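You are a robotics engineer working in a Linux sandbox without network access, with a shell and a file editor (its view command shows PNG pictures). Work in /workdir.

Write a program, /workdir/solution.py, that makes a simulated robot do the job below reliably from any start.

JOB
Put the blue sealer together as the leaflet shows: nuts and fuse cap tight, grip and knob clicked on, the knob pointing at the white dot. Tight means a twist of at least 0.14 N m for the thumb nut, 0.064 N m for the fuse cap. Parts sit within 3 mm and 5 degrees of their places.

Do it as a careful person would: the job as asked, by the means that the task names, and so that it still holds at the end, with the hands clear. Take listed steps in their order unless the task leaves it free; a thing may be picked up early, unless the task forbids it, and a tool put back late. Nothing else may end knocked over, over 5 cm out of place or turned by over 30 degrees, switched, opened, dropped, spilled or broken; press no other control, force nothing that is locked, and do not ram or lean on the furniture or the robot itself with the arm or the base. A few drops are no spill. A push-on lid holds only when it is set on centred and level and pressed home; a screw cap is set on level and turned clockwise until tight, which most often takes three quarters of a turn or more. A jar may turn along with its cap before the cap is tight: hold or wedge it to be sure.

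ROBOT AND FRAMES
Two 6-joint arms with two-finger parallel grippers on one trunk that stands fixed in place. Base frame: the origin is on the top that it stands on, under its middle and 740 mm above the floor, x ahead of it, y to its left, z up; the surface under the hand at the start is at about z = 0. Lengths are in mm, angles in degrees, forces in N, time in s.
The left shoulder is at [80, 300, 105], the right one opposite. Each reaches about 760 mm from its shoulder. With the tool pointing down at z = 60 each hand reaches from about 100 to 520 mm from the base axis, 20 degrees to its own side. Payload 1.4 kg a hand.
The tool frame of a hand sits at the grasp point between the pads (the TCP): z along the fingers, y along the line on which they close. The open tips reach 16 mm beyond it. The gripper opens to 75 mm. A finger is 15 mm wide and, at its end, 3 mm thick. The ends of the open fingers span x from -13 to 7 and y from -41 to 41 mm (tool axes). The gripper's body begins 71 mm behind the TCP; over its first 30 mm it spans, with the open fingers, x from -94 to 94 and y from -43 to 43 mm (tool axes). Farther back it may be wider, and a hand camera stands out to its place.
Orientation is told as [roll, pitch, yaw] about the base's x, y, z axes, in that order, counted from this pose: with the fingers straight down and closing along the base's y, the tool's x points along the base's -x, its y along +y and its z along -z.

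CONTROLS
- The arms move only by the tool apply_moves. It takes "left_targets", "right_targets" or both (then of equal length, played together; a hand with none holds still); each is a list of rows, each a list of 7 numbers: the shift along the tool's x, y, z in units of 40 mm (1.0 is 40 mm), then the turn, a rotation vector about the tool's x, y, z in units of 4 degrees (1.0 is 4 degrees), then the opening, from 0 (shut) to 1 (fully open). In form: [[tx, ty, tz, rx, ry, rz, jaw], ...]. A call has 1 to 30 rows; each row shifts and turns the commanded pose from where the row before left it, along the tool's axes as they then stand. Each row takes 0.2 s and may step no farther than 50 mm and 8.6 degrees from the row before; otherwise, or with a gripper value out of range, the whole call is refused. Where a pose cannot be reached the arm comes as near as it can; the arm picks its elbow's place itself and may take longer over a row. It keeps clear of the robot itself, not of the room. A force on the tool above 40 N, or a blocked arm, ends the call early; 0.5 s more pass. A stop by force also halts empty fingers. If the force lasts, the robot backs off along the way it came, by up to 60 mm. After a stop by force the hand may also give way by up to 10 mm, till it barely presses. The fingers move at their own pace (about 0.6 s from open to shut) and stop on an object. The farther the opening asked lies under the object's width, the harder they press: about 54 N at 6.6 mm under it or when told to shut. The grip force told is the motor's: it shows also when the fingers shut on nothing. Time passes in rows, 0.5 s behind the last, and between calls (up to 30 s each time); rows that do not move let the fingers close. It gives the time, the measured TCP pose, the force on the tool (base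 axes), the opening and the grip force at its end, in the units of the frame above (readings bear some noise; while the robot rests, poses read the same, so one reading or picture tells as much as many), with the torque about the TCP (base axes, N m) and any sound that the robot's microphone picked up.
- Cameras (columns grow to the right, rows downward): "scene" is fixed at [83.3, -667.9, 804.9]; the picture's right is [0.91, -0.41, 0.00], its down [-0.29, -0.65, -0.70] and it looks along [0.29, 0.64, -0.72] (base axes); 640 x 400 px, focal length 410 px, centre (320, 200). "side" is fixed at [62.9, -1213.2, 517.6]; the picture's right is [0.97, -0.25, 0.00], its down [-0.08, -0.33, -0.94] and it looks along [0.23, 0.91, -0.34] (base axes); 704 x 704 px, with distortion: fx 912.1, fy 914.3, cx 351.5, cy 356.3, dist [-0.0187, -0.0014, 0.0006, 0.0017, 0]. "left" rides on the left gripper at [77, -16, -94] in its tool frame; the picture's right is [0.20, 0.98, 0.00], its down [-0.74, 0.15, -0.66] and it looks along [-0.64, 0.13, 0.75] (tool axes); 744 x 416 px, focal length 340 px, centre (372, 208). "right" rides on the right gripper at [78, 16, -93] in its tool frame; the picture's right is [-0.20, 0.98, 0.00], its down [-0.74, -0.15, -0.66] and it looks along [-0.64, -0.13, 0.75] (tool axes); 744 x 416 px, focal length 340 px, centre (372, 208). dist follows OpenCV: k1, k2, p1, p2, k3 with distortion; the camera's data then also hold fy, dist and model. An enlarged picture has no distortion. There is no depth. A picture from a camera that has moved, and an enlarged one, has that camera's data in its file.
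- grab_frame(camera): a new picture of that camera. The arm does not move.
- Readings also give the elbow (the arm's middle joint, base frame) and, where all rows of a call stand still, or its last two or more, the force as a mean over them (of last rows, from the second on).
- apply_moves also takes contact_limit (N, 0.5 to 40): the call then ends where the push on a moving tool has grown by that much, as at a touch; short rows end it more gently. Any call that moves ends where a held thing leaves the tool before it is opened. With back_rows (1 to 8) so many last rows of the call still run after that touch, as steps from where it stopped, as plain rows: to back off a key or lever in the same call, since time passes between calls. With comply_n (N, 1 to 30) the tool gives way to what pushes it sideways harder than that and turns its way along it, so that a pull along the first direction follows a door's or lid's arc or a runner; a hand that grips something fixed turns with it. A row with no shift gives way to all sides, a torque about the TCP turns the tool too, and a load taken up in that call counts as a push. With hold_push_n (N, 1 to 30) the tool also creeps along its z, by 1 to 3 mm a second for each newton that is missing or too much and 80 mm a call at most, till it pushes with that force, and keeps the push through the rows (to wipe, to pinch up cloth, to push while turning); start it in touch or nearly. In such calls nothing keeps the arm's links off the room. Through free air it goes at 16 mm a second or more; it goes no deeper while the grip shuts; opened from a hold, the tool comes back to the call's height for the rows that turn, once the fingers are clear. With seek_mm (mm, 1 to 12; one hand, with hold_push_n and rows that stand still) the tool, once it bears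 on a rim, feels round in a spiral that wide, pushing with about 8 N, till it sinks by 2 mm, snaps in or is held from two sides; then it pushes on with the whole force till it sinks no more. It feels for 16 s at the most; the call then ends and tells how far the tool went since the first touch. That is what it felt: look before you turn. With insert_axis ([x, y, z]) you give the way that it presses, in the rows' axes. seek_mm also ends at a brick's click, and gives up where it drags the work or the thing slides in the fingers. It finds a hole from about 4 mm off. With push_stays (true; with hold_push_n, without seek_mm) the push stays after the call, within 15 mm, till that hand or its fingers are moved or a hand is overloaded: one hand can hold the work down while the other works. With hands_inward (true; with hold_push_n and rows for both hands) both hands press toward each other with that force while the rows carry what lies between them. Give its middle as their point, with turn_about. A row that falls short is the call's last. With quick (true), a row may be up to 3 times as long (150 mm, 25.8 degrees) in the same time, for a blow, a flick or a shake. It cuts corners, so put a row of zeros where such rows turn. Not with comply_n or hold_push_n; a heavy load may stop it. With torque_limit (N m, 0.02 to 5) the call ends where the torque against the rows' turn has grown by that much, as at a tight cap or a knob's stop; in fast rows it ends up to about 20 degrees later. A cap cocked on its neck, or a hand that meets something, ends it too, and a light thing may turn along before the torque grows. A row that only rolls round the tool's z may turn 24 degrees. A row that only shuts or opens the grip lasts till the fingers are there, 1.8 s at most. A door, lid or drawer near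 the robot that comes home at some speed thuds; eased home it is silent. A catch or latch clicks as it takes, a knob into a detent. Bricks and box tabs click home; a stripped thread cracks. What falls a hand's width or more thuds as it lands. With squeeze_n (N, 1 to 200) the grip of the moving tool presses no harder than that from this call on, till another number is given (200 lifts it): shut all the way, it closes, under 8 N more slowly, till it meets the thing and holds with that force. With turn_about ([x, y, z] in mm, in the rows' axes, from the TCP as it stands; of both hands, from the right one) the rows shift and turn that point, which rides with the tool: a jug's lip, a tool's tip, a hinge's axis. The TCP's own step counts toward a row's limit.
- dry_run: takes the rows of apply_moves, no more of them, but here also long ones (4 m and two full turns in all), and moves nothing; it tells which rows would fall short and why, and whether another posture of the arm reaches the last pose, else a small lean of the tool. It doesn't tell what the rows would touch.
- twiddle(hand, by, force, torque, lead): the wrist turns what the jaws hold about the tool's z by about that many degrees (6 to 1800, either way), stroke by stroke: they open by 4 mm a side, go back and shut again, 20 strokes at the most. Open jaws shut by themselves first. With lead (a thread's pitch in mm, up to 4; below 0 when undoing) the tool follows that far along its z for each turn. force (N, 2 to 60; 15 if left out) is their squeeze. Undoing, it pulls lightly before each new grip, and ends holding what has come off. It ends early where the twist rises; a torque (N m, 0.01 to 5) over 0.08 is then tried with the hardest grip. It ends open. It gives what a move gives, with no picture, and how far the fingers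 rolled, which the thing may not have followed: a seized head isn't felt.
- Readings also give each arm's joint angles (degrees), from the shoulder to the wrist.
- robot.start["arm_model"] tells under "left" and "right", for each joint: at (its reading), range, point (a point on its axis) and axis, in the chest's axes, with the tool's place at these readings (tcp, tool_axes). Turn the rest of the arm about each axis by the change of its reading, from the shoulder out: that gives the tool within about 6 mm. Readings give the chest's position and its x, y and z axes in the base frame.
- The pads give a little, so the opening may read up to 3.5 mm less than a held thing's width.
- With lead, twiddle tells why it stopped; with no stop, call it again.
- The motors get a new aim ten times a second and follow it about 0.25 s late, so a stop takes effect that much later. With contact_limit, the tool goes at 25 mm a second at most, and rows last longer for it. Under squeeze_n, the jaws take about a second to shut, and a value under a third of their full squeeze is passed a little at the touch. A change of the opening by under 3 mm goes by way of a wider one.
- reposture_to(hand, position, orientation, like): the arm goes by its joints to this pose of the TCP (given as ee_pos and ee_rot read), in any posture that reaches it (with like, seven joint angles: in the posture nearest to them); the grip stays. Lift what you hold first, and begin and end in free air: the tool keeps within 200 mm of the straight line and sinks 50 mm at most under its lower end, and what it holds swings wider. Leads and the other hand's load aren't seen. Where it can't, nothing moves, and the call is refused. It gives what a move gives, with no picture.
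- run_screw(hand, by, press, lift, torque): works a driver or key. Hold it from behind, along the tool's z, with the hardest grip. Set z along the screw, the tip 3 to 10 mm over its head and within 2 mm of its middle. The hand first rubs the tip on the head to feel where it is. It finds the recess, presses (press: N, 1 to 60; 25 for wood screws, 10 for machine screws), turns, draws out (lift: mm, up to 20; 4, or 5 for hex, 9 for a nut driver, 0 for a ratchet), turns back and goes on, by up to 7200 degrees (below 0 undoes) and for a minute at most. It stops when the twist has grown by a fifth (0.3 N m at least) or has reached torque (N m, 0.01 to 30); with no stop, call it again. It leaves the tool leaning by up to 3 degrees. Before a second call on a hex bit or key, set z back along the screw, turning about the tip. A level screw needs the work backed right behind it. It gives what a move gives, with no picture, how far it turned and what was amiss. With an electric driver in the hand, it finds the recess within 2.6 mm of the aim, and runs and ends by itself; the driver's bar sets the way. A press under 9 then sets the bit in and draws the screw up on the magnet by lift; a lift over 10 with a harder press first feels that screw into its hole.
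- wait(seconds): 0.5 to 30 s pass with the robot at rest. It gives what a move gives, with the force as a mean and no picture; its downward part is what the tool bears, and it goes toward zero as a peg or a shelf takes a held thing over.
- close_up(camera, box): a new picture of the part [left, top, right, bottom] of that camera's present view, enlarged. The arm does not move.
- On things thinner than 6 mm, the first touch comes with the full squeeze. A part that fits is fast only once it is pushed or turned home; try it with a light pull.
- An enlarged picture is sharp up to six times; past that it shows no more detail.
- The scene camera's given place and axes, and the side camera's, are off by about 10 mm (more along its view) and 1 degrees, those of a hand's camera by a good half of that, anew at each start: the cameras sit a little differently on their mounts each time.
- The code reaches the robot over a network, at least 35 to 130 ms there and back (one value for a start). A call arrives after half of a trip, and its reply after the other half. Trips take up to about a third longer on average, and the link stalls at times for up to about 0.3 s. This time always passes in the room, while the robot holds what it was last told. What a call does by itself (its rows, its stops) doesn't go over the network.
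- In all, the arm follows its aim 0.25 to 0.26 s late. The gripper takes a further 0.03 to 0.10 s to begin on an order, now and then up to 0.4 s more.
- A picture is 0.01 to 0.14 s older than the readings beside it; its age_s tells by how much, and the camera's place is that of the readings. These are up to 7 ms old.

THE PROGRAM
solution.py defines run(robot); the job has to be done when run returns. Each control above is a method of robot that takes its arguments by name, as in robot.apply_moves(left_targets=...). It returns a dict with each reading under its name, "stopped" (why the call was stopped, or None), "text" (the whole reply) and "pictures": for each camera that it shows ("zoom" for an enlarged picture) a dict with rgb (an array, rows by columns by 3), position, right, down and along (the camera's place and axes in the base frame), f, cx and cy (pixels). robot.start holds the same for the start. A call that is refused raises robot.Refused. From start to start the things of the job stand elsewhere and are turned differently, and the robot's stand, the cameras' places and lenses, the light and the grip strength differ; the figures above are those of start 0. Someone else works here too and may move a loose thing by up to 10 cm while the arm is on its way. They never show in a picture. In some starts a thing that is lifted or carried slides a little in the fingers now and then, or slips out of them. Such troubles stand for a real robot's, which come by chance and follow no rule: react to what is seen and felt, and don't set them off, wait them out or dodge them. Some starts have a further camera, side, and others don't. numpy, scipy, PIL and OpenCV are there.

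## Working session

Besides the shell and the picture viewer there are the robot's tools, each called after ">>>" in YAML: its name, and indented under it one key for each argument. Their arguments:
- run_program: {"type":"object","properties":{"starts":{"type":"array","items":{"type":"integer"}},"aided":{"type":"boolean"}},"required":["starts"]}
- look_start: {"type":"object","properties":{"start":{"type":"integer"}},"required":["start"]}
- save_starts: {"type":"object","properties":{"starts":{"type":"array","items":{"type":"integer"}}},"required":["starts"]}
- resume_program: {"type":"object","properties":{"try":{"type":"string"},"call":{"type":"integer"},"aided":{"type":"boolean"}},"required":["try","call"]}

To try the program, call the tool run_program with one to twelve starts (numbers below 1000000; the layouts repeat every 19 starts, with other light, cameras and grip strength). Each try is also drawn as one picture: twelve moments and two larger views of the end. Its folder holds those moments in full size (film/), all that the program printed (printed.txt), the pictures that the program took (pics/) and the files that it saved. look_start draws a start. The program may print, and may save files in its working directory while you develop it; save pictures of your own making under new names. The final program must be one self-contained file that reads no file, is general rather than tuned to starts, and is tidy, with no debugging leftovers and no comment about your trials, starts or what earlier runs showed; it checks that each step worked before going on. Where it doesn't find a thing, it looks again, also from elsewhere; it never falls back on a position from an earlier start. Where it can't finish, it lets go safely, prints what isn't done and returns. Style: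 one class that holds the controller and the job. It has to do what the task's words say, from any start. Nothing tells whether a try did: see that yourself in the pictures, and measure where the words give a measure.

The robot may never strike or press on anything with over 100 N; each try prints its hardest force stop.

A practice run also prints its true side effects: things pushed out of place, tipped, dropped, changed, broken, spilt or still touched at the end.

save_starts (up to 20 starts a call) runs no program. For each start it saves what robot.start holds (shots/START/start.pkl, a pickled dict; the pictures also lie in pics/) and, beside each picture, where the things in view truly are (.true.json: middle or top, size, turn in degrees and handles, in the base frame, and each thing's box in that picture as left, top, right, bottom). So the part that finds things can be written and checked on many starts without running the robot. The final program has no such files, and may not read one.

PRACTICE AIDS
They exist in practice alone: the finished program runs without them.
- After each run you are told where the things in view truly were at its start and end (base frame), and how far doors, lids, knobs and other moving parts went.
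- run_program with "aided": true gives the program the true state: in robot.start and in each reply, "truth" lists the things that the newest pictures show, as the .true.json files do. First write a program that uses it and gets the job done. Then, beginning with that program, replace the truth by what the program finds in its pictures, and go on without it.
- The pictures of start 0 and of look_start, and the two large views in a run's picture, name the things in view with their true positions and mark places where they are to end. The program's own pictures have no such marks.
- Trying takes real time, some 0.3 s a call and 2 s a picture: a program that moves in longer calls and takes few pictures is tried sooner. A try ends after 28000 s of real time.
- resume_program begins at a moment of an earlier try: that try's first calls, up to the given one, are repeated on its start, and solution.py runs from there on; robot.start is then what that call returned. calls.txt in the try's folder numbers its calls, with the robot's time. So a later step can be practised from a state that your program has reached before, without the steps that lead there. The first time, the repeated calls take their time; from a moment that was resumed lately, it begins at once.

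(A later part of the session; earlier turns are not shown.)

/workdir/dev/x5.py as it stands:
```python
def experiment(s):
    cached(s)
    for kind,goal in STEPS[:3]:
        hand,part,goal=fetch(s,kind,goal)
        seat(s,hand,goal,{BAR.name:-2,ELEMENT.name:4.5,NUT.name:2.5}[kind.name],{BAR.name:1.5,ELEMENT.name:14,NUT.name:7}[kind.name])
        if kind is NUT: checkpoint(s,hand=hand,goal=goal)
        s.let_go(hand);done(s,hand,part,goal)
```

```bash
cd /workdir; wc -l src/*.py dev/harness.py dev/x4.py dev/x5.py; cat src/a_geometry.py src/b_vision.py
```

```text
  165 src/a_geometry.py
  305 src/b_vision.py
  115 src/c_models.py
  403 src/d_job.py
  152 src/e_find.py
   76 src/f_plan.py
  126 src/g_handle.py
   56 dev/harness.py
   24 dev/x4.py
    7 dev/x5.py
 1429 total
"""Puts the blue sealer together with two arms.

Every thing is modelled as a few convex bodies whose edges are fitted to the hand cameras' pictures.
The fingers calibrate the cameras' mounts and the sealer's base calibrates the arms. Each part is then
found, picked, measured in the hand, set in its place and checked, in the order of the leaflet.
Lengths are in mm and angles in degrees; a pose is a 4 x 4 matrix.
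"""
from dataclasses import dataclass
from types import SimpleNamespace

import cv2
import numpy as np
from scipy import fft
from scipy.optimize import least_squares
from scipy.spatial import ConvexHull
from scipy.spatial.distance import cdist
from scipy.spatial.transform import Rotation

# ---------------------------------------------------------------- geometry

X, Y, Z = range(3)
SAME = np.eye(4)
DOWN = np.diag([-1.0, 1, -1, 1])


def shift(x=0.0, y=0.0, z=0.0):
    offset = np.stack(np.broadcast_arrays(x, y, z), -1)
    pose = np.tile(SAME, offset.shape[:-1] + (1, 1))
    pose[..., :3, 3] = offset
    return pose


def turn(axis, degrees):
    angle = np.radians(degrees)
    pose = np.tile(SAME, angle.shape + (1, 1))
    a, b = (axis + 1) % 3, (axis + 2) % 3
    pose[..., a, a] = pose[..., b, b] = np.cos(angle)
    pose[..., a, b], pose[..., b, a] = -np.sin(angle), np.sin(angle)
    return pose


def nudge(step):
    """The motion given by a shift and a rotation vector."""
    step = np.asarray(step, float)
    pose = shift(*step.T[:3])
    pose[..., :3, :3] = Rotation.from_rotvec(step[..., 3:], degrees=True).as_matrix()
    return pose


def step_between(one, other):
    """The shift and rotation vector, in the axes of one pose, that lead to the other."""
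    pose = inverse(one) @ other
    return np.concatenate([pose[..., :3, 3], Rotation.from_matrix(pose[..., :3, :3]).as_rotvec(degrees=True)], -1)


def inverse(pose):
    return np.linalg.inv(pose)


def apply(pose, points):
    return np.asarray(points, float) @ np.swapaxes(pose[..., :3, :3], -1, -2) + pose[..., None, :3, 3]


def place_of(pose):
    return pose[..., :3, 3]


def yaw_of(pose):
    return np.degrees(np.arctan2(pose[..., 1, 0], pose[..., 0, 0]))


def levelled(pose, z):
    return shift(*pose[:2, 3], z) @ turn(Z, yaw_of(pose))


def length(vector):
    return np.linalg.norm(vector, axis=-1)


def unit(vector):
    return vector / np.maximum(length(vector), 1e-9)[..., None]


def grid(*values):
    """All combinations of the given values, one to a row."""
    return np.stack(np.meshgrid(*values, indexing="ij"), -1).reshape(-1, len(values)).astype(float)


# ---------------------------------------------------------------- the arms

SIDES = {"left": 1, "right": -1}
OTHER = {"left": "right", "right": "left"}
ROOTS = {hand: shift(60, 300 * side, 105) for hand, side in SIDES.items()}
LOWEST = np.array([-148, -88, -74, -178, -88, -118.0])
HIGHEST = np.array([148, 118, 85, -2, 88, 118.0])
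LINKS = ((Y, (20, 0, 0)), (Y, (0, 0, 264)), (Y, (245, 0, 60)), (X, (0, 0, -74)), (Z, (0, 0, 0)))
FLANGE = shift(-44, 0, -166.3) @ DOWN


def links(root, joints):
    """The poses of an arm's links, from the shoulder to the tool."""
    poses = [root @ turn(Z, joints[..., 0])]
    for i, (axis, offset) in enumerate(LINKS, 1):
        poses.append(poses[-1] @ shift(*offset) @ turn(axis, joints[..., i]))
    return poses + [poses[-1] @ FLANGE]


def tool_at(root, joints):
    return links(root, joints)[-1]


def joints_for(root, tool):
    """The joint angles that bring the tool to a pose; not numbers where it is out of reach."""
    wrist = inverse(root) @ tool @ inverse(FLANGE)
    x, y, z = np.moveaxis(place_of(wrist), -1, 0)
    swing = np.degrees(np.arctan2(y, x))
    axes = turn(Z, -swing) @ wrist
    pitch = np.arctan2(axes[..., 0, 2], axes[..., 2, 2])
    out, up = np.hypot(x, y) - 20 + 74 * np.sin(pitch), z + 74 * np.cos(pitch)
    span, upper, fore = np.hypot(out, up), 264, np.hypot(245, 60)
    with np.errstate(invalid="ignore"):
        shoulder = np.arctan2(out, up) - np.arccos((upper ** 2 + span ** 2 - fore ** 2) / (2 * upper * span))
        elbow = np.arccos((span ** 2 - upper ** 2 - fore ** 2) / (2 * upper * fore)) - np.arctan2(245, 60)
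    lean, roll = -np.arcsin(np.clip(axes[..., 1, 2], -1, 1)), np.arctan2(axes[..., 1, 0], axes[..., 1, 1])
    return np.degrees(np.stack([np.radians(swing), shoulder, elbow, pitch - shoulder - elbow, lean, roll], -1))


def read_tool(reply, hand):
    roll, pitch, yaw = reply[hand + "_ee_rot"]
    return shift(*reply[hand + "_ee_pos"]) @ turn(Z, yaw) @ turn(Y, pitch) @ turn(X, roll) @ DOWN


def read_joints(reply, hand):
    """The joint angles, worked out from the tool's pose, which is told more finely than they are."""
    return joints_for(ROOTS[hand], read_tool(reply, hand))


def beads(start, end, radius, count):
    return np.c_[np.linspace(start, end, count), np.full(count, radius)]


# Balls (x, y, z, radius) that fill the links, by the link's number, and a finger, from its pad outward.
LINK_BALLS = {
    1: beads((0, 0, 40), (0, 0, 264), 42, 6),
    2: beads((0, 0, 60), (245, 0, 60), 40, 7),
    3: beads((50, 0, -74), (72, 0, -74), 42, 2),
    6: np.r_[beads((-44, 0, -170), (-44, 0, -105), 35, 3), beads((-10, 0, -120), (55, 0, -103), 12, 4),
             beads((6, -32, -76), (6, 32, -76), 15, 4), beads((-82, -32, -82), (-82, 32, -82), 19, 4)],
}
CAMERA_BALL = (80, -16, -100, 22)
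FINGER_BALLS = np.r_[beads((4, 1.4, 15), (-4, 1.4, 15), 1.4, 4), beads((4.5, 2, 9), (-8, 2, 9), 2, 4),
                     beads((4.5, 2.6, 1), (-14, 2.6, 1), 2.6, 4), beads((4, 3.6, -10), (-22, 3.6, -10), 3.6, 4),
                     beads((2, 6, -24), (-32, 5, -24), 6, 4), beads((0, 10, -42), (-48, 7, -42), 9, 4),
                     beads((-2, 12, -60), (-88, 6, -62), 12, 5)]


def arm_balls(hand, root, joints, opening, load=()):
    """The middles and radii of the balls that fill an arm, its fingers and, last, what they hold."""
    poses = links(root, joints)
    fingers = [(FINGER_BALLS + [0, opening / 2, 0, 0]) * [1, side, 1, 1] for side in (1, -1)]
    camera = np.multiply([CAMERA_BALL], [1, SIDES[hand], 1, 1])
    groups = list(LINK_BALLS.items()) + [(6, np.vstack([camera, *fingers, np.reshape(load, (-1, 4))]))]
    middles = np.concatenate([apply(poses[link], balls[:, :3]) for link, balls in groups], -2)
    return middles, np.concatenate([balls[:, 3] for _, balls in groups])


# ---------------------------------------------------------------- bodies and pictures

# What makes a material stand out from what lies round it: weights on the logarithms of red, green and blue.
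TINTS = {"blue": (-1, 0, 1), "unblue": (1, 0, -1), "brass": (0.5, 0.5, -1), "red": (1, -0.5, -0.5),
         "black": (-0.4, -0.4, -0.2), "white": (0.6, 0.4, 0), "any": (0, 0, 0)}
LOGS = np.log(np.arange(256, dtype=np.float32) + 8)


def solid(corners, tint=None, soft=0.0, creases=False, weight=1.0):
    """A convex body: the hull of its corners, grown by `soft`. Without a tint it only hides things."""
    corners = np.asarray(corners, float)
    hull = ConvexHull(corners)
    face, gone = np.nonzero(hull.neighbors > np.arange(len(hull.neighbors))[:, None])
    one, other = hull.equations[face, :3], hull.equations[hull.neighbors[face, gone], :3]
    a, b = (corners[hull.simplices[face, (gone + k) % 3]] for k in (1, 2))
    cuts = (length(b - a) // 8 + 1).astype(int) * ((one * other).sum(1) < 0.99999)
    edge = np.repeat(np.arange(len(cuts)), cuts)
    pieces = (b - a)[edge] / cuts[edge, None]
    starts = a[edge] + pieces * (np.arange(len(edge)) - (np.cumsum(cuts) - cuts)[edge])[:, None]
    low, high = corners.min(0) - soft, corners.max(0) + soft
    return SimpleNamespace(corners=corners, tint=tint, soft=soft, creases=creases, weight=weight, middle=(low + high) / 2,
                           half=(high - low) / 2, planes=np.unique(hull.equations.round(5), axis=0) - [0, 0, 0, soft],
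                           starts=starts, pieces=pieces, one=one[edge], other=other[edge])


def box(x, y, z, tint=None, soft=0.0, **more):
    return solid(grid(*[(min(span) + soft, max(span) - soft) for span in (x, y, z)]), tint, soft, **more)


def lathe(at, profile, tint=None, axis=Z, **more):
    """A round body about the line through `at`; the profile lists (radius, height)."""
    corners = [(r * np.cos(a), r * np.sin(a), h) for r, h in profile for a in np.arange(36) * np.pi / 18]
    return solid(np.roll(corners, axis - Z, axis=1) + at, tint, **more)


def rod(at, radius, low, high, tint=None, bevel=0.0, **more):
    return lathe(at, [(radius, low), (radius, high - bevel), (radius - bevel, high)], tint, **more)


def disc(at, radius, tint="any", **more):
    """A round mark, or the mouth of a hole."""
    return rod(at, radius, -0.02, 0.02, tint, **more)


def placed(bodies, pose):
    """The larger bodies of a model, moved to a pose, as mere obstacles."""
    return [solid(apply(pose, body.corners), soft=body.soft) for body in bodies if body.half.min() > 0.3]


def edges_of(body, eye, focal, spacing):
    """Points about `spacing` pixels apart on the edges seen from `eye`, their normals, and which are on the rim."""
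    rays = body.starts - eye
    first, second = (body.one * rays).sum(1) < 0, (body.other * rays).sum(1) < 0
    rim = first != second
    keep = np.flatnonzero(rim | first & second & ((body.one * body.other).sum(1) < 0.5) & body.creases)
    across = np.cross(body.pieces[keep], unit(rays[keep]))
    pixels = length(across) * focal / length(rays[keep])
    total = np.r_[0, np.cumsum(pixels)]
    marks = np.arange(spacing / 2, total[-1], spacing)
    i = np.searchsorted(total, marks) - 1
    edge = keep[i]
    normals = unit(across[i])
    normals *= np.sign((normals * (body.one + body.other)[edge]).sum(1))[:, None]
    points = body.starts[edge] + body.pieces[edge] * ((marks - total[i]) / pixels[i])[:, None]
    return points + body.soft * normals * rim[edge, None], normals, rim[edge]


def hidden_by(body, eye, points, margin=0.0):
    far = length(points - eye)
    rays = (points - eye) / far[:, None]
    middle = body.middle - eye
    hit = middle @ middle - (rays @ middle) ** 2 < (length(body.half) + 2 * margin) ** 2
    if hit.any():
        slope = rays[hit] @ body.planes[:, :3].T
        cut = (margin - body.planes[:, :3] @ eye - body.planes[:, 3]) / np.where(abs(slope) < 1e-9, 1e-9, slope)
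        enter, leave = np.where(slope <= -1e-9, cut, 0).max(1), np.where(slope > -1e-9, cut, np.inf).min(1)
        hit[hit] = (enter < leave) & (enter < far[hit] - 0.4)
    return hit


def make_view(picture, camera, blockers=()):
    """A picture with its camera's pose and the things (bodies, pose, margin) that may block the sight."""
    rgb = np.asarray(picture["rgb"], np.uint8)
    return SimpleNamespace(rgb=rgb, focal=picture["f"], centre=np.array([picture["cx"], picture["cy"]]) - 0.5,
                           size=np.array(rgb.shape[1::-1]), camera=camera, blockers=list(blockers))


def project(view, points):
    local = apply(inverse(view.camera), points)
    return local[..., :2] / np.maximum(local[..., 2:], 1e-3) * view.focal + view.centre


def in_sight(view, points):
    pixels = project(view, points)
    seen = ((pixels > 3) & (pixels < view.size - 4)).all(1)
    for bodies, pose, margin in view.blockers:
        back = inverse(pose)
        eye, local = place_of(back @ view.camera), apply(back, points)
        for body in bodies:
            seen[seen] = ~hidden_by(body, eye, local[seen], margin)
    return seen


def on_level(view, pixel, z):
    ray = view.camera[:3, :3] @ np.r_[(pixel - view.centre) / view.focal, 1]
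    return place_of(view.camera) + ray * (z - view.camera[2, 3]) / min(ray[2], -0.05)


def sample(image, pixels):
    pixels = np.asarray(pixels, np.float32)
    return cv2.remap(np.float32(image), pixels[..., 0], pixels[..., 1], cv2.INTER_LINEAR, borderMode=cv2.BORDER_REPLICATE)


def outline(view, bodies, pose, spacing=4.0):
    """The edges of a model that a view should show."""
    eye = place_of(inverse(pose) @ view.camera)
    found = {i: edges_of(body, eye, view.focal, spacing) for i, body in enumerate(bodies) if body.tint}
    owner = np.concatenate([np.full(len(edges[0]), i) for i, edges in found.items()])
    points, normals, rim = (np.concatenate(x) for x in zip(*found.values()))
    seen = in_sight(view, apply(pose, points))
    for i, body in enumerate(bodies):
        test = seen & (owner != i)
        seen[test] = ~hidden_by(body, eye, points[test])
    owner, points = owner[seen], points[seen]
    return SimpleNamespace(view=view, owner=owner, points=points, pixels=project(view, apply(pose, points)),
                           normals=unit(normals[seen] @ (inverse(view.camera) @ pose)[:2, :3].T),
                           weights=np.array([body.weight for body in bodies])[owner],
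                           tints=np.array([TINTS[body.tint or "any"] for body in bodies])[owner] * rim[seen, None])


def trace(edges, reach):
    """Adds to an outline the edges that its picture shows across it, up to `reach` pixels away."""
    steps = np.arange(-reach - 3, reach + 4)
    lines = edges.pixels[:, None] + steps[:, None] * edges.normals[:, None]
    beside = edges.normals[:, None, ::-1] * [1, -1]
    colour = sum(np.split(sample(edges.view.rgb, np.vstack([lines + k * beside for k in (-1.2, 0, 1.2)])), 3)) / 3
    slope = length(colour[:, 3:-1] - colour[:, 1:-3])
    before, peak, after = slope[:, :-2], slope[:, 1:-1], slope[:, 2:]
    contrast = (peak / (colour[:, 3:-3].mean(2) + 25)) ** 2
    tint = np.einsum("nlc,nc->nl", np.log(colour + 8), edges.tints)
    stands_out = np.where(edges.tints.any(1)[:, None], np.clip((tint[:, :-6] - tint[:, 6:]) / 0.2, 0, 1), 1)
    edges.strength = ((peak > before) & (peak >= after)) * stands_out * contrast / (contrast + 0.12 ** 2)
    edges.offsets = steps[3:-3] + np.clip((before - after) / np.minimum(2 * (before + after - 2 * peak), -1e-6), -0.5, 0.5)
    return edges


def match(edges, pose, blur):
    """How far each point lies from its edge (pixels), how surely, and how that changes with the pose."""
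    local = inverse(edges.view.camera) @ pose
    points = apply(local, edges.points)
    flat = points[:, :2] / points[:, 2:]
    gaps = edges.offsets - ((flat * edges.view.focal + edges.view.centre - edges.pixels) * edges.normals).sum(1)[:, None]
    odds = edges.strength * np.exp(-0.5 * (gaps / blur) ** 2)
    total = odds.sum(1)
    push = np.c_[edges.normals, -(flat * edges.normals).sum(1)] * edges.view.focal / points[:, 2:] @ local[:3, :3]
    return (odds * gaps).sum(1) / (total + 1e-9), 1.2 * total / (total + 0.2), np.c_[push, np.radians(np.cross(edges.points, push))]


def fit(views, bodies, guess, slack, reach=6.0, start=None, axes=None):
    """Fits a model's edges to pictures. `slack` is how far the guess may be off along and about its axes (or those
    of `axes`) and `reach` how many pixels to search. Gives the pose and the share of its edges that were met."""
    pose = guess if start is None else start
    spin = np.kron(np.eye(2), guess[:3, :3].T @ (guess if axes is None else axes)[:3, :3])
    stiffness = spin / np.square(slack) @ spin.T
    for stage in np.geomspace(reach, 2.5, 2 + int(np.log2(reach / 2.5))):
        outlines = [outline(view, bodies, pose) for view in views]
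        outlines = [trace(edges, int(1.5 * stage + 1)) for edges in outlines if len(edges.points)]
        if not outlines:
            return guess, 0.0
        weights = np.concatenate([edges.weights for edges in outlines])
        for blur in np.geomspace(stage / 1.5, stage / 3, 6):
            gap, sure, change = (np.concatenate(x) for x in zip(*(match(edges, pose, blur) for edges in outlines)))
            trust = sure * weights / (2 * blur) ** 2
            pull = change.T @ (trust * gap) - stiffness @ step_between(guess, pose)
            pose = pose @ nudge(np.linalg.solve(change.T * trust @ change + stiffness, pull))
    return pose, float(sure @ weights / max(weights.sum(), 20))


def edge_field(logs, tint, blur):
    """Which way a tint falls off at each pixel, as complex numbers up to 1; without a tint, with doubled angles."""
    level = cv2.GaussianBlur(logs @ np.float32(tint if any(tint) else (0.4, 0.4, 0.2)), (0, 0), blur)
    right, down = (cv2.Sobel(level, -1, k, 1 - k, scale=-(blur + 0.5) / 8) for k in (1, 0))
    size = np.sqrt(right ** 2 + down ** 2 + (0.08 if any(tint) else 0.04) ** 2)
    fall = cv2.merge([right / size, down / size]).view(np.complex64)[..., 0]
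    return fall if any(tint) else fall ** 2


def search(views, bodies, pose, steps, blur, fewest=12):
    """Of the poses that the steps lead to, the one whose edges the pictures bear out best, and how well (up to 1)."""
    poses, scores, total = pose @ nudge(steps), np.zeros(len(steps)), 0
    for view in views:
        edges, frames = outline(view, bodies, pose, 1.5 + 2 * blur), np.float32(inverse(view.camera) @ poses)
        if not len(edges.points):
            continue
        total += edges.weights.sum()
        x, y, z = (frames[:, row] @ np.float32(np.c_[edges.points, np.ones(len(edges.points))]).T for row in range(3))
        u, v = ((p / z * view.focal + float(middle + 1.5)).clip(0, int(size) + 1).astype(np.int32)
                for p, middle, size in zip((x, y), view.centre, view.size))
        left, top = (max(0, p.min() - 3 - int(3 * blur)) for p in (u, v))
        logs = LOGS[view.rgb[top:v.max() + 3 + int(3 * blur), left:u.max() + 3 + int(3 * blur)]]
        cells = (v - top) * (logs.shape[1] + 2) + u - left
        for tint in np.unique(edges.tints, axis=0):
            some = (edges.tints == tint).all(1)
            normals = (edges.normals[some] @ [1, -1j]) ** (1 if any(tint) else 2) * edges.weights[some]
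            scores += (np.pad(edge_field(logs, tint, blur), 1).take(cells[:, some]) @ np.complex64(normals)).real
    return poses[scores.argmax()], scores.max() / max(total, fewest)


def steps_round(pose, view, across, depth=(0,), tilt=(0,), yaw=(0,), along=None):
    """Trial steps from a pose: along and across the thing, up and down the line of sight, and turns."""
    steps = grid(across if along is None else along, across, depth, tilt, tilt, yaw)
    steps[:, :3] = steps[:, :3] * [1, 1, 0] + steps[:, 2:3] * unit(place_of(inverse(pose) @ view.camera))
    return steps


def spaced(limit, step):
    return np.arange(-(limit // step), limit // step + 1) * float(step)


def flattened(views, area, level, scale):
    """The pictures laid flat at a level (logarithms of their colours), each with its share in every cell."""
    xs, ys = (np.arange(*span, scale) for span in area)
    coarse = grid(ys[2::5], xs[2::5], [level])[:, [1, 0, 2]]
    cells = np.array([(scale, 0, xs[0]), (0, scale, ys[0]), (0, 0, level), (0, 0, 1)])
    flats, worths = [], []
    for view in views:
        sight = place_of(view.camera) - coarse
        worth = (in_sight(view, coarse) * unit(sight)[:, 2].clip(0) ** 3 * (300 / length(sight)) ** 2).reshape(len(ys[2::5]), -1)
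        if worth.any():
            lens = np.array([(view.focal, 0, view.centre[0], 0), (0, view.focal, view.centre[1], 0), (0, 0, 1, 0)])
            flats.append(cv2.warpPerspective(LOGS[view.rgb], lens @ inverse(view.camera) @ cells, (len(xs), len(ys)),
                                             flags=cv2.WARP_INVERSE_MAP | cv2.INTER_LINEAR, borderMode=cv2.BORDER_REPLICATE))
            worths.append(cv2.resize(cv2.erode(np.float32(worth), np.ones((2, 2))), (len(xs), len(ys))))
    total = sum(worths) + 0.01
    return [(flat, worth / total) for flat, worth in zip(flats, worths)]


def scan(views, bodies, rest, area, period, count):
    """The likeliest places on the table for a model that lies as `rest` says, with their scores.
    The pictures are laid flat at the height of its outline, which is then tried at every place and turn."""
    above = SimpleNamespace(camera=shift(0, 0, 3000) @ turn(X, 180), focal=3000, centre=np.array([500, 500]),
                            size=np.array([1000, 1000]), blockers=[])
    edges = outline(above, bodies, rest, 2)
    points = apply(rest, edges.points)
    level, radius = np.median(points[:, 2]), length(points[:, :2]).max()
    scale = max(1.5, radius / 32)
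    near = abs(points[:, 2] - level) < 12
    spots, normals = points[near, :2] @ [1, 1j] / scale, edges.normals[near] @ [1, -1j]
    tints, weights = edges.tints[near], edges.weights[near] / edges.weights[near].sum()
    flats = flattened(views, area, level, scale)
    if not flats:
        return []
    size, half = flats[0][1].shape, int(radius / scale) + 2
    shape = [fft.next_fast_len(side + half) for side in size]
    spectra = {tuple(tint): fft.fft2(sum(edge_field(logs, tint, 0.9) * share for logs, share in flats), shape)
               for tint in np.unique(tints, axis=0)}
    best, yaws = np.zeros(size), np.zeros(size)
    for yaw in np.arange(0, max(period, 1), np.degrees(2 * scale / radius)):
        spin, product = np.exp(1j * np.radians(yaw)), 0
        for tint, spectrum in spectra.items():
            some = (tints == tint).all(1)
            at, stamp = (spots[some] * spin).round(), np.zeros(shape, np.complex64)
            np.add.at(stamp, (at.imag.astype(int), at.real.astype(int)), weights[some] * (normals[some] * spin) ** (1 if any(tint) else 2))
            product = product + spectrum * fft.fft2(stamp).conj()
        score = fft.ifft2(product).real[:size[0], :size[1]]
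        best, yaws = np.maximum(best, score), np.where(score > best, yaw, yaws)
    peaks = np.argwhere((best == cv2.dilate(best, np.ones((half // 2 + 5,) * 2))) & (best > 0.1))
    peaks = sorted(map(tuple, peaks), key=lambda peak: -best[peak])[:count]
    return [(shift(area[0][0] + column * scale, area[1][0] + row * scale) @ turn(Z, yaws[row, column]) @ rest, best[row, column])
            for row, column in peaks]


def corners_of(bodies, inward=0.0):
    return np.vstack([body.middle + (body.half - inward).clip(0) * grid([-1, 1], [-1, 1], [-1, 1]) for body in bodies])


def marks_of(bodies):
    """A few points that stand for a model: its middle, its ends or its corners, by its size."""
    corners = np.vstack([body.corners for body in bodies if body.tint])
    low, high = corners.min(0), corners.max(0)
    return grid(*[(a, b) if b - a > 60 else [(a + b) / 2] for a, b in zip(low, high)])


def best_views(views, bodies, pose, count):
    """The views that show most of a model, from near and from above."""
    points = apply(pose, corners_of(bodies[:3], 3))
    points = np.vstack([points, (points + points.mean(0)) / 2])
    sights = np.array([place_of(view.camera) - points.mean(0) for view in views])
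    worth = np.array([in_sight(view, points).mean() ** 3 * view.focal for view in views]) * unit(sights)[:, 2] / length(sights).clip(200)
    return [views[i] for i in np.argsort(-worth)[:count] if worth[i] > max(0.1, 0.3 * worth.max())]


def likeness(view, bodies, pose):
    """How well a picture shows a model at a pose: its edges, its first body's tint and how much of it is in sight."""
    pixel = view.focal / length(place_of(view.camera) - place_of(pose))
    edges = outline(view, bodies, pose)
    rim = (edges.owner == 0) & edges.tints.any(1)
    tinted = 1.0
    if rim.any():
        inside, outside = (np.log(sample(view.rgb, (edges.pixels + mm * pixel * edges.normals)[None, rim])[0] + 8) for mm in (-3, 7))
        tinted = np.clip(np.median(((inside - outside) * edges.tints[rim]).sum(1)) / (0.3 if bodies[0].tint == "black" else 0.15), 0.4, 1)
    whole = outline(SimpleNamespace(**{**vars(view), "blockers": [], "centre": view.centre + 1000, "size": view.size + 2000}), bodies, pose)
    shown = min(1, edges.weights.sum() / (0.7 * whole.weights.sum() + 1e-9))
    return search([view], bodies, pose, np.zeros((1, 6)), max(0.7, 0.3 * pixel))[1] * tinted * shown
```

```bash
cd /workdir; cat src/c_models.py
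```

```text
# ---------------------------------------------------------------- models

def hand_bodies(opening):
    """The fingers and the gripper's body in the tool's frame."""
    tip = [(3.8, 0, 16.3), (-4.7, 0, 16.3), (5.55, 2.75, 15), (-4.7, 2.75, 15)]
    knee = [(8.4, 0.1, -11.9), (5.9, 7.35, -11.9), (-27.3, 0.1, -11.9), (-27.3, 6.35, -11.9)]
    root = [(6.95, 3.25, -50.9), (6.95, 22.6, -50.9), (-62.7, 3.25, -50.9), (-62.7, 12, -50.9)]
    slide = [(x, y, z) for x, wide in ((9, 24), (-95, 12)) for y in (1.5, wide) for z in (-53, -72)]
    bodies = [box((-95, 24), (-46, 46), (-90, -67))]
    for side in (1, -1):
        for corners, tint in ((tip + knee, "black"), (knee + root, "black"), (slide, None)):
            bodies.append(solid(np.add(corners, (0, opening / 2, 0)) * (1, side, 1), tint))
    return bodies


def base_bodies():
    """The sealer's base. Origin: on its top, midway between the terminals; x to the hinge, y to the back."""
    bodies = [box((-125, 165), (-40, 39.9), (-47.5, 0), "blue", 4.3), box((-85, 85.9), (-88, -30), (-47.5, 0), "blue", 4.3),
              box((-73, 73), (-9.6, 9.6), (0, 4)), rod((-58, -62, 0), 7.95, 0, 16, "unblue", 0.3),
              disc((-58, -62, 16), 3.75), rod((55, -62, 0), 2.95, 0, 11.5, "any", 1),
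              disc((55, -82, 0), 2.5, "white"), disc((5, -72, 0.3), 4, "red")]
    for side in (-1, 1):
        cheek = [(145 + 12 * np.cos(a), y * side, 27.7 + 12 * np.sin(a)) for a in np.linspace(0, np.pi, 19) for y in (15, 23)]
        bodies += [rod((92 * side, 0, 0), 7.9, 0, 8, "white", 0.4), rod((92 * side, 0, 0), 2.4, 8, 24.4, "brass", 0.7),
                   rod((0, 25.5 * side, 0), 2.4, 0, 18.6, "any", 0.7),
                   rod((52 * side, 25.5, 0), 2.4, 0, 6.2, "any", 1), rod((52 * side, -25.5, 0), 2.4, 0, 6.2, "any", 1),
                   box((145 + 12 * side, 145 + 15.5 * side), (-15, 15), (0, 27)),
                   solid(cheek + [(x, y * side, 0) for x in (133, 157) for y in (15, 23)], "any", creases=True),
                   disc((145, 15 * side, 27.7), 3.5, axis=Y), disc((145, 23 * side, 27.7), 3.5, axis=Y)]
    return bodies


BASE, BASE_HEIGHT = base_bodies(), 50
LINK_BODIES = {1: [box((-38, 38), (-38, 38), (-20, 300))], 2: [box((-35, 280), (-38, 38), (-35, 98))],
               3: [box((-35, 105), (-38, 38), (-110, 0))], 6: [box((-98, 0), (-50, 50), (-205, -67)), box((0, 104), (-42, 42), (-135, -78))]}
STAND = [box((-55, 55), (-55, 55), (0, 900))] + [box((15, 105), (y - 45, y + 45), (0, 140)) for y in (-300, 300)]

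LEAFLET = [box((0, 1), (-210, 210), (6, 307), "white"), box((2, 160), (-208, 208), (0, 305))]

LEANING = turn(Y, 30)
BOARD = [box((-100, 100), (-55, 55), (0, 8), "brass", 0.7), rod((-60, -30, 0), 8.7, 8, 20, "any", 0.4, creases=True),
         box((39.5, 60), (-23, 8), (8, 20), "any", creases=True), box((46, 54), (-45.5, -34), (8, 13.4), "any")] + [
    box((x - 4.8, x + 4.8), (20.5, 50), (8, 19.1), "any", creases=True) for x in (-55.3, 55.3)]
UP, TIP = np.array([0, 0, 1.0]), 16.3


def kind_of(name, bodies, period, width, pinches, depth, entry, drop=0.0, rests=(SAME,), way=UP, squeeze=200):
    """A kind of part. It stands on its origin, looks the same after a turn by `period` and rests as `rests` say.
    It is pinched across its `width` at one of the `pinches`, with the fingertips `depth` beyond. It comes to
    its place against `way`, can first touch `entry` short of it and is let go `drop` short of it."""
    low, high = corners_of(bodies).min(0), corners_of(bodies).max(0)
    radius, long = (high - low)[1:].max() / 2, high[0] - low[0] > 50
    count = int((high - low)[0 if long else 2] / radius)
    inset = np.eye(3)[0 if long else 2] * ((high - low) / 2 - radius).clip(0)
    yaws = [0] if period < 360 else [0, 180] if long else np.arange(0, 360, 15)
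    at, yaw, skew, tilt, lean = grid(range(len(pinches)), yaws, (0, -15, 15) if long else [0],
                                     np.arange(-50, 31, 10) if long else np.arange(-180, 180, 10), (0, -10, 10, -20, 20)).T
    points = np.array(pinches, float)[at.astype(int)]
    tips = points[:, Z] - low[Z] - depth * np.cos(np.radians(tilt))
    sideways = abs(np.sin(np.radians(lean)))
    rise = (np.maximum(3.3, 1.2 + (width / 2 + 5.5) * sideways) + 4.7 * abs(np.sin(np.radians(tilt))) - tips).clip(0)
    grasps = shift(*(points + np.outer(rise, UP)).T) @ turn(Z, yaw + skew) @ turn(Y, tilt) @ turn(X, lean) @ DOWN @ shift(z=depth - TIP)
    holds = (lean == 0) | (tips + rise + width / 2 * sideways < high[Z] - low[Z] - 1)
    return SimpleNamespace(
        name=name, bodies=bodies, period=period, width=width, entry=entry, drop=drop, rests=rests, way=way, squeeze=squeeze,
        long=long, low=low, high=high, turns=turn(Z, np.arange(0, 360, max(period, 15))),
        balls=beads((low + high) / 2 - inset, (low + high) / 2 + inset, radius, count), grasps=grasps[holds],
        rough=((lean != 0) | (skew != 0))[holds], awkward=(abs(points[:, X]) / 60 + abs(lean) / 8 + abs(skew) / 10)[holds])


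def along(z, *xs):
    return [(x, 0, z) for x in sorted({*xs, *np.negative(xs)})]


BAR = kind_of("insulating bar", [box((-70, 70), (-7, 7), (0, 14), "red", 0.7)], 180, 14, along(10, 0, 15, 30, 45, 58), 3, 4)
ELEMENT = kind_of("heating element", [box((-84, 84), (-2, 2), (6.6, 7.3), "any", weight=0.3)] + [
    body for x in (-92, 92) for body in (rod((x, 0, 0), 7.9, 0, 8, "red", 0.4), disc((x, 0, 8), 3.2))],
    180, 4, along(7, 0, 18, 36), 3.5, 16.4, drop=5, rests=(shift(z=14), SAME))
NUT = kind_of("thumb nut", [lathe((0, 0, 0), [(10.2, 8.4), (10.75, 8.9), (10.75, 16.7), (9.7, 18)], "brass"),
                            rod((0, 0, 0), 6.1, 0, 8.4, "brass"), disc((0, 0, 18), 2.7), disc((0, 0, 18), 9.65, weight=0.5)],
              0, 21.5, [(0, 0, 14)], 4, 9.6)
COVER = kind_of("strip cover", [box((-68, 68), (-12.3, 12.3), (0, 17), "brass", 0.1, creases=True),
                                box((-68, 68), (-20.5, 20.5), (0, 1), "brass")], 180, 24.6, along(12, 0, 15, 30, 45, 58), 4, 18.6)
STRIP = kind_of("clamp strip", [box((-65, 65), (-10, 10), (0, 8), "any", 0.3, creases=True)] + [
    disc((x, 0, 8), 2.9, weight=3) for x in (-52, 0, 52)], 180, 20, along(6.5, 0, 15, 30, 45, 57), 3, 17.6, drop=13.6)
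FUSE = kind_of("fuse", [rod((0, 0, 0), 2.95, 0, 32, "any", 0.4, creases=True)], 0, 6, [(0, 0, 27)], 4, 14, squeeze=12)
KNOB = kind_of("timer knob", [lathe((0, 0, 0), [(12.9, 1.5), (12.6, 16), (12.2, 16.6)], "any", weight=0.3), disc((0, 0, 16.6), 12.4, "white"),
                              rod((0, 0, 0), 13.4, 0, 1.5, "any", weight=0.3), box((-1.1, 1.1), (-11.4, -0.3), (16.6, 16.9), "red", weight=3)],
               360, 25, [(0, 0, 11)], 4.5, 10.5)
CAP = kind_of("fuse cap", [lathe((0, 0, 0), [(9.8, 0), (9.8, 20.7), (8.9, 22)], "black"), disc((0, 0, 22), 9, weight=0.5)],
              0, 19.6, [(0, 0, 16)], 5, 22)
LEVER = kind_of("pressure arm", [box((-143, 143), (-14, 14), (18, 36), "blue", 2.5), box((-75, 55), (-9, 9), (0, 18)),
                                 rod((132.5, 0, 10), 10, -14, 14, "blue", axis=Y), rod((-122.5, 0, 0), 3, 36, 46, "unblue", 1, weight=6),
                                 disc((132.5, -14, 10), 3.5, axis=Y), disc((132.5, 14, 10), 3.5, axis=Y)],
                360, 28, along(29, 0, 20, 40, 60), 6, 22)
PIN = kind_of("hinge pin", [lathe((0, 0, 0), [(8.1, -14), (8.9, -13.2), (8.9, -0.8), (8.1, 0)], "black", axis=X),
                            lathe((0, 0, 0), [(3, 0), (3, 48.2), (2, 50)], "any", axis=X, weight=0.3)],
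              360, 17.8, [(-7, 0, 0)], 4, 50, drop=4, rests=(shift(7, 0, 8.8) @ turn(Y, 7),), way=np.array([0, -1.0, 0]))
PIN.turns = turn(X, [0, -15, 15, -30, 30])
GRIP = kind_of("palm grip", [lathe((0, 0, 0), [(19.3, 13), (19.8, 13.5), (19.8, 21), (18.3, 22.6), (12, 25.2), (3, 26)], "black"),
                             rod((0, 0, 0), 15.5, 0, 13, "black")], 0, 39.6, [(0, 0, 17.5)], 4.5, 10)

# The leaflet's steps: each part with its place on the base.
STEPS = [(BAR, SAME), (ELEMENT, shift(z=8)), (NUT, shift(92, 0, 16)), (NUT, shift(-92, 0, 16)), (COVER, SAME),
         (STRIP, shift(0, 25.5, 1)), (STRIP, shift(0, -25.5, 1)), (NUT, shift(0, 25.5, 9)), (NUT, shift(0, -25.5, 9)),
         (FUSE, shift(-58, -62, 2)), (KNOB, shift(55, -62, 1)), (CAP, shift(-58, -62, 12)), (LEVER, shift(12.5, 0, 17.7)),
         (PIN, shift(145, -23, 27.7) @ turn(Z, 90)), (GRIP, shift(-110, 0, 53.7))]


def pointed(view, pose):
    """The knob's pose, turned so that its pointer lies where a picture shows red."""
    poses = pose @ turn(Z, np.arange(0, 360, 4))
    colours = sample(view.rgb, project(view, apply(poses, grid([0], np.arange(-9, -3), [16.8]))))
    return poses[cv2.GaussianBlur((np.log(colours + 8) @ TINTS["red"]).mean(1), (1, 5), 0).argmax()]
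```

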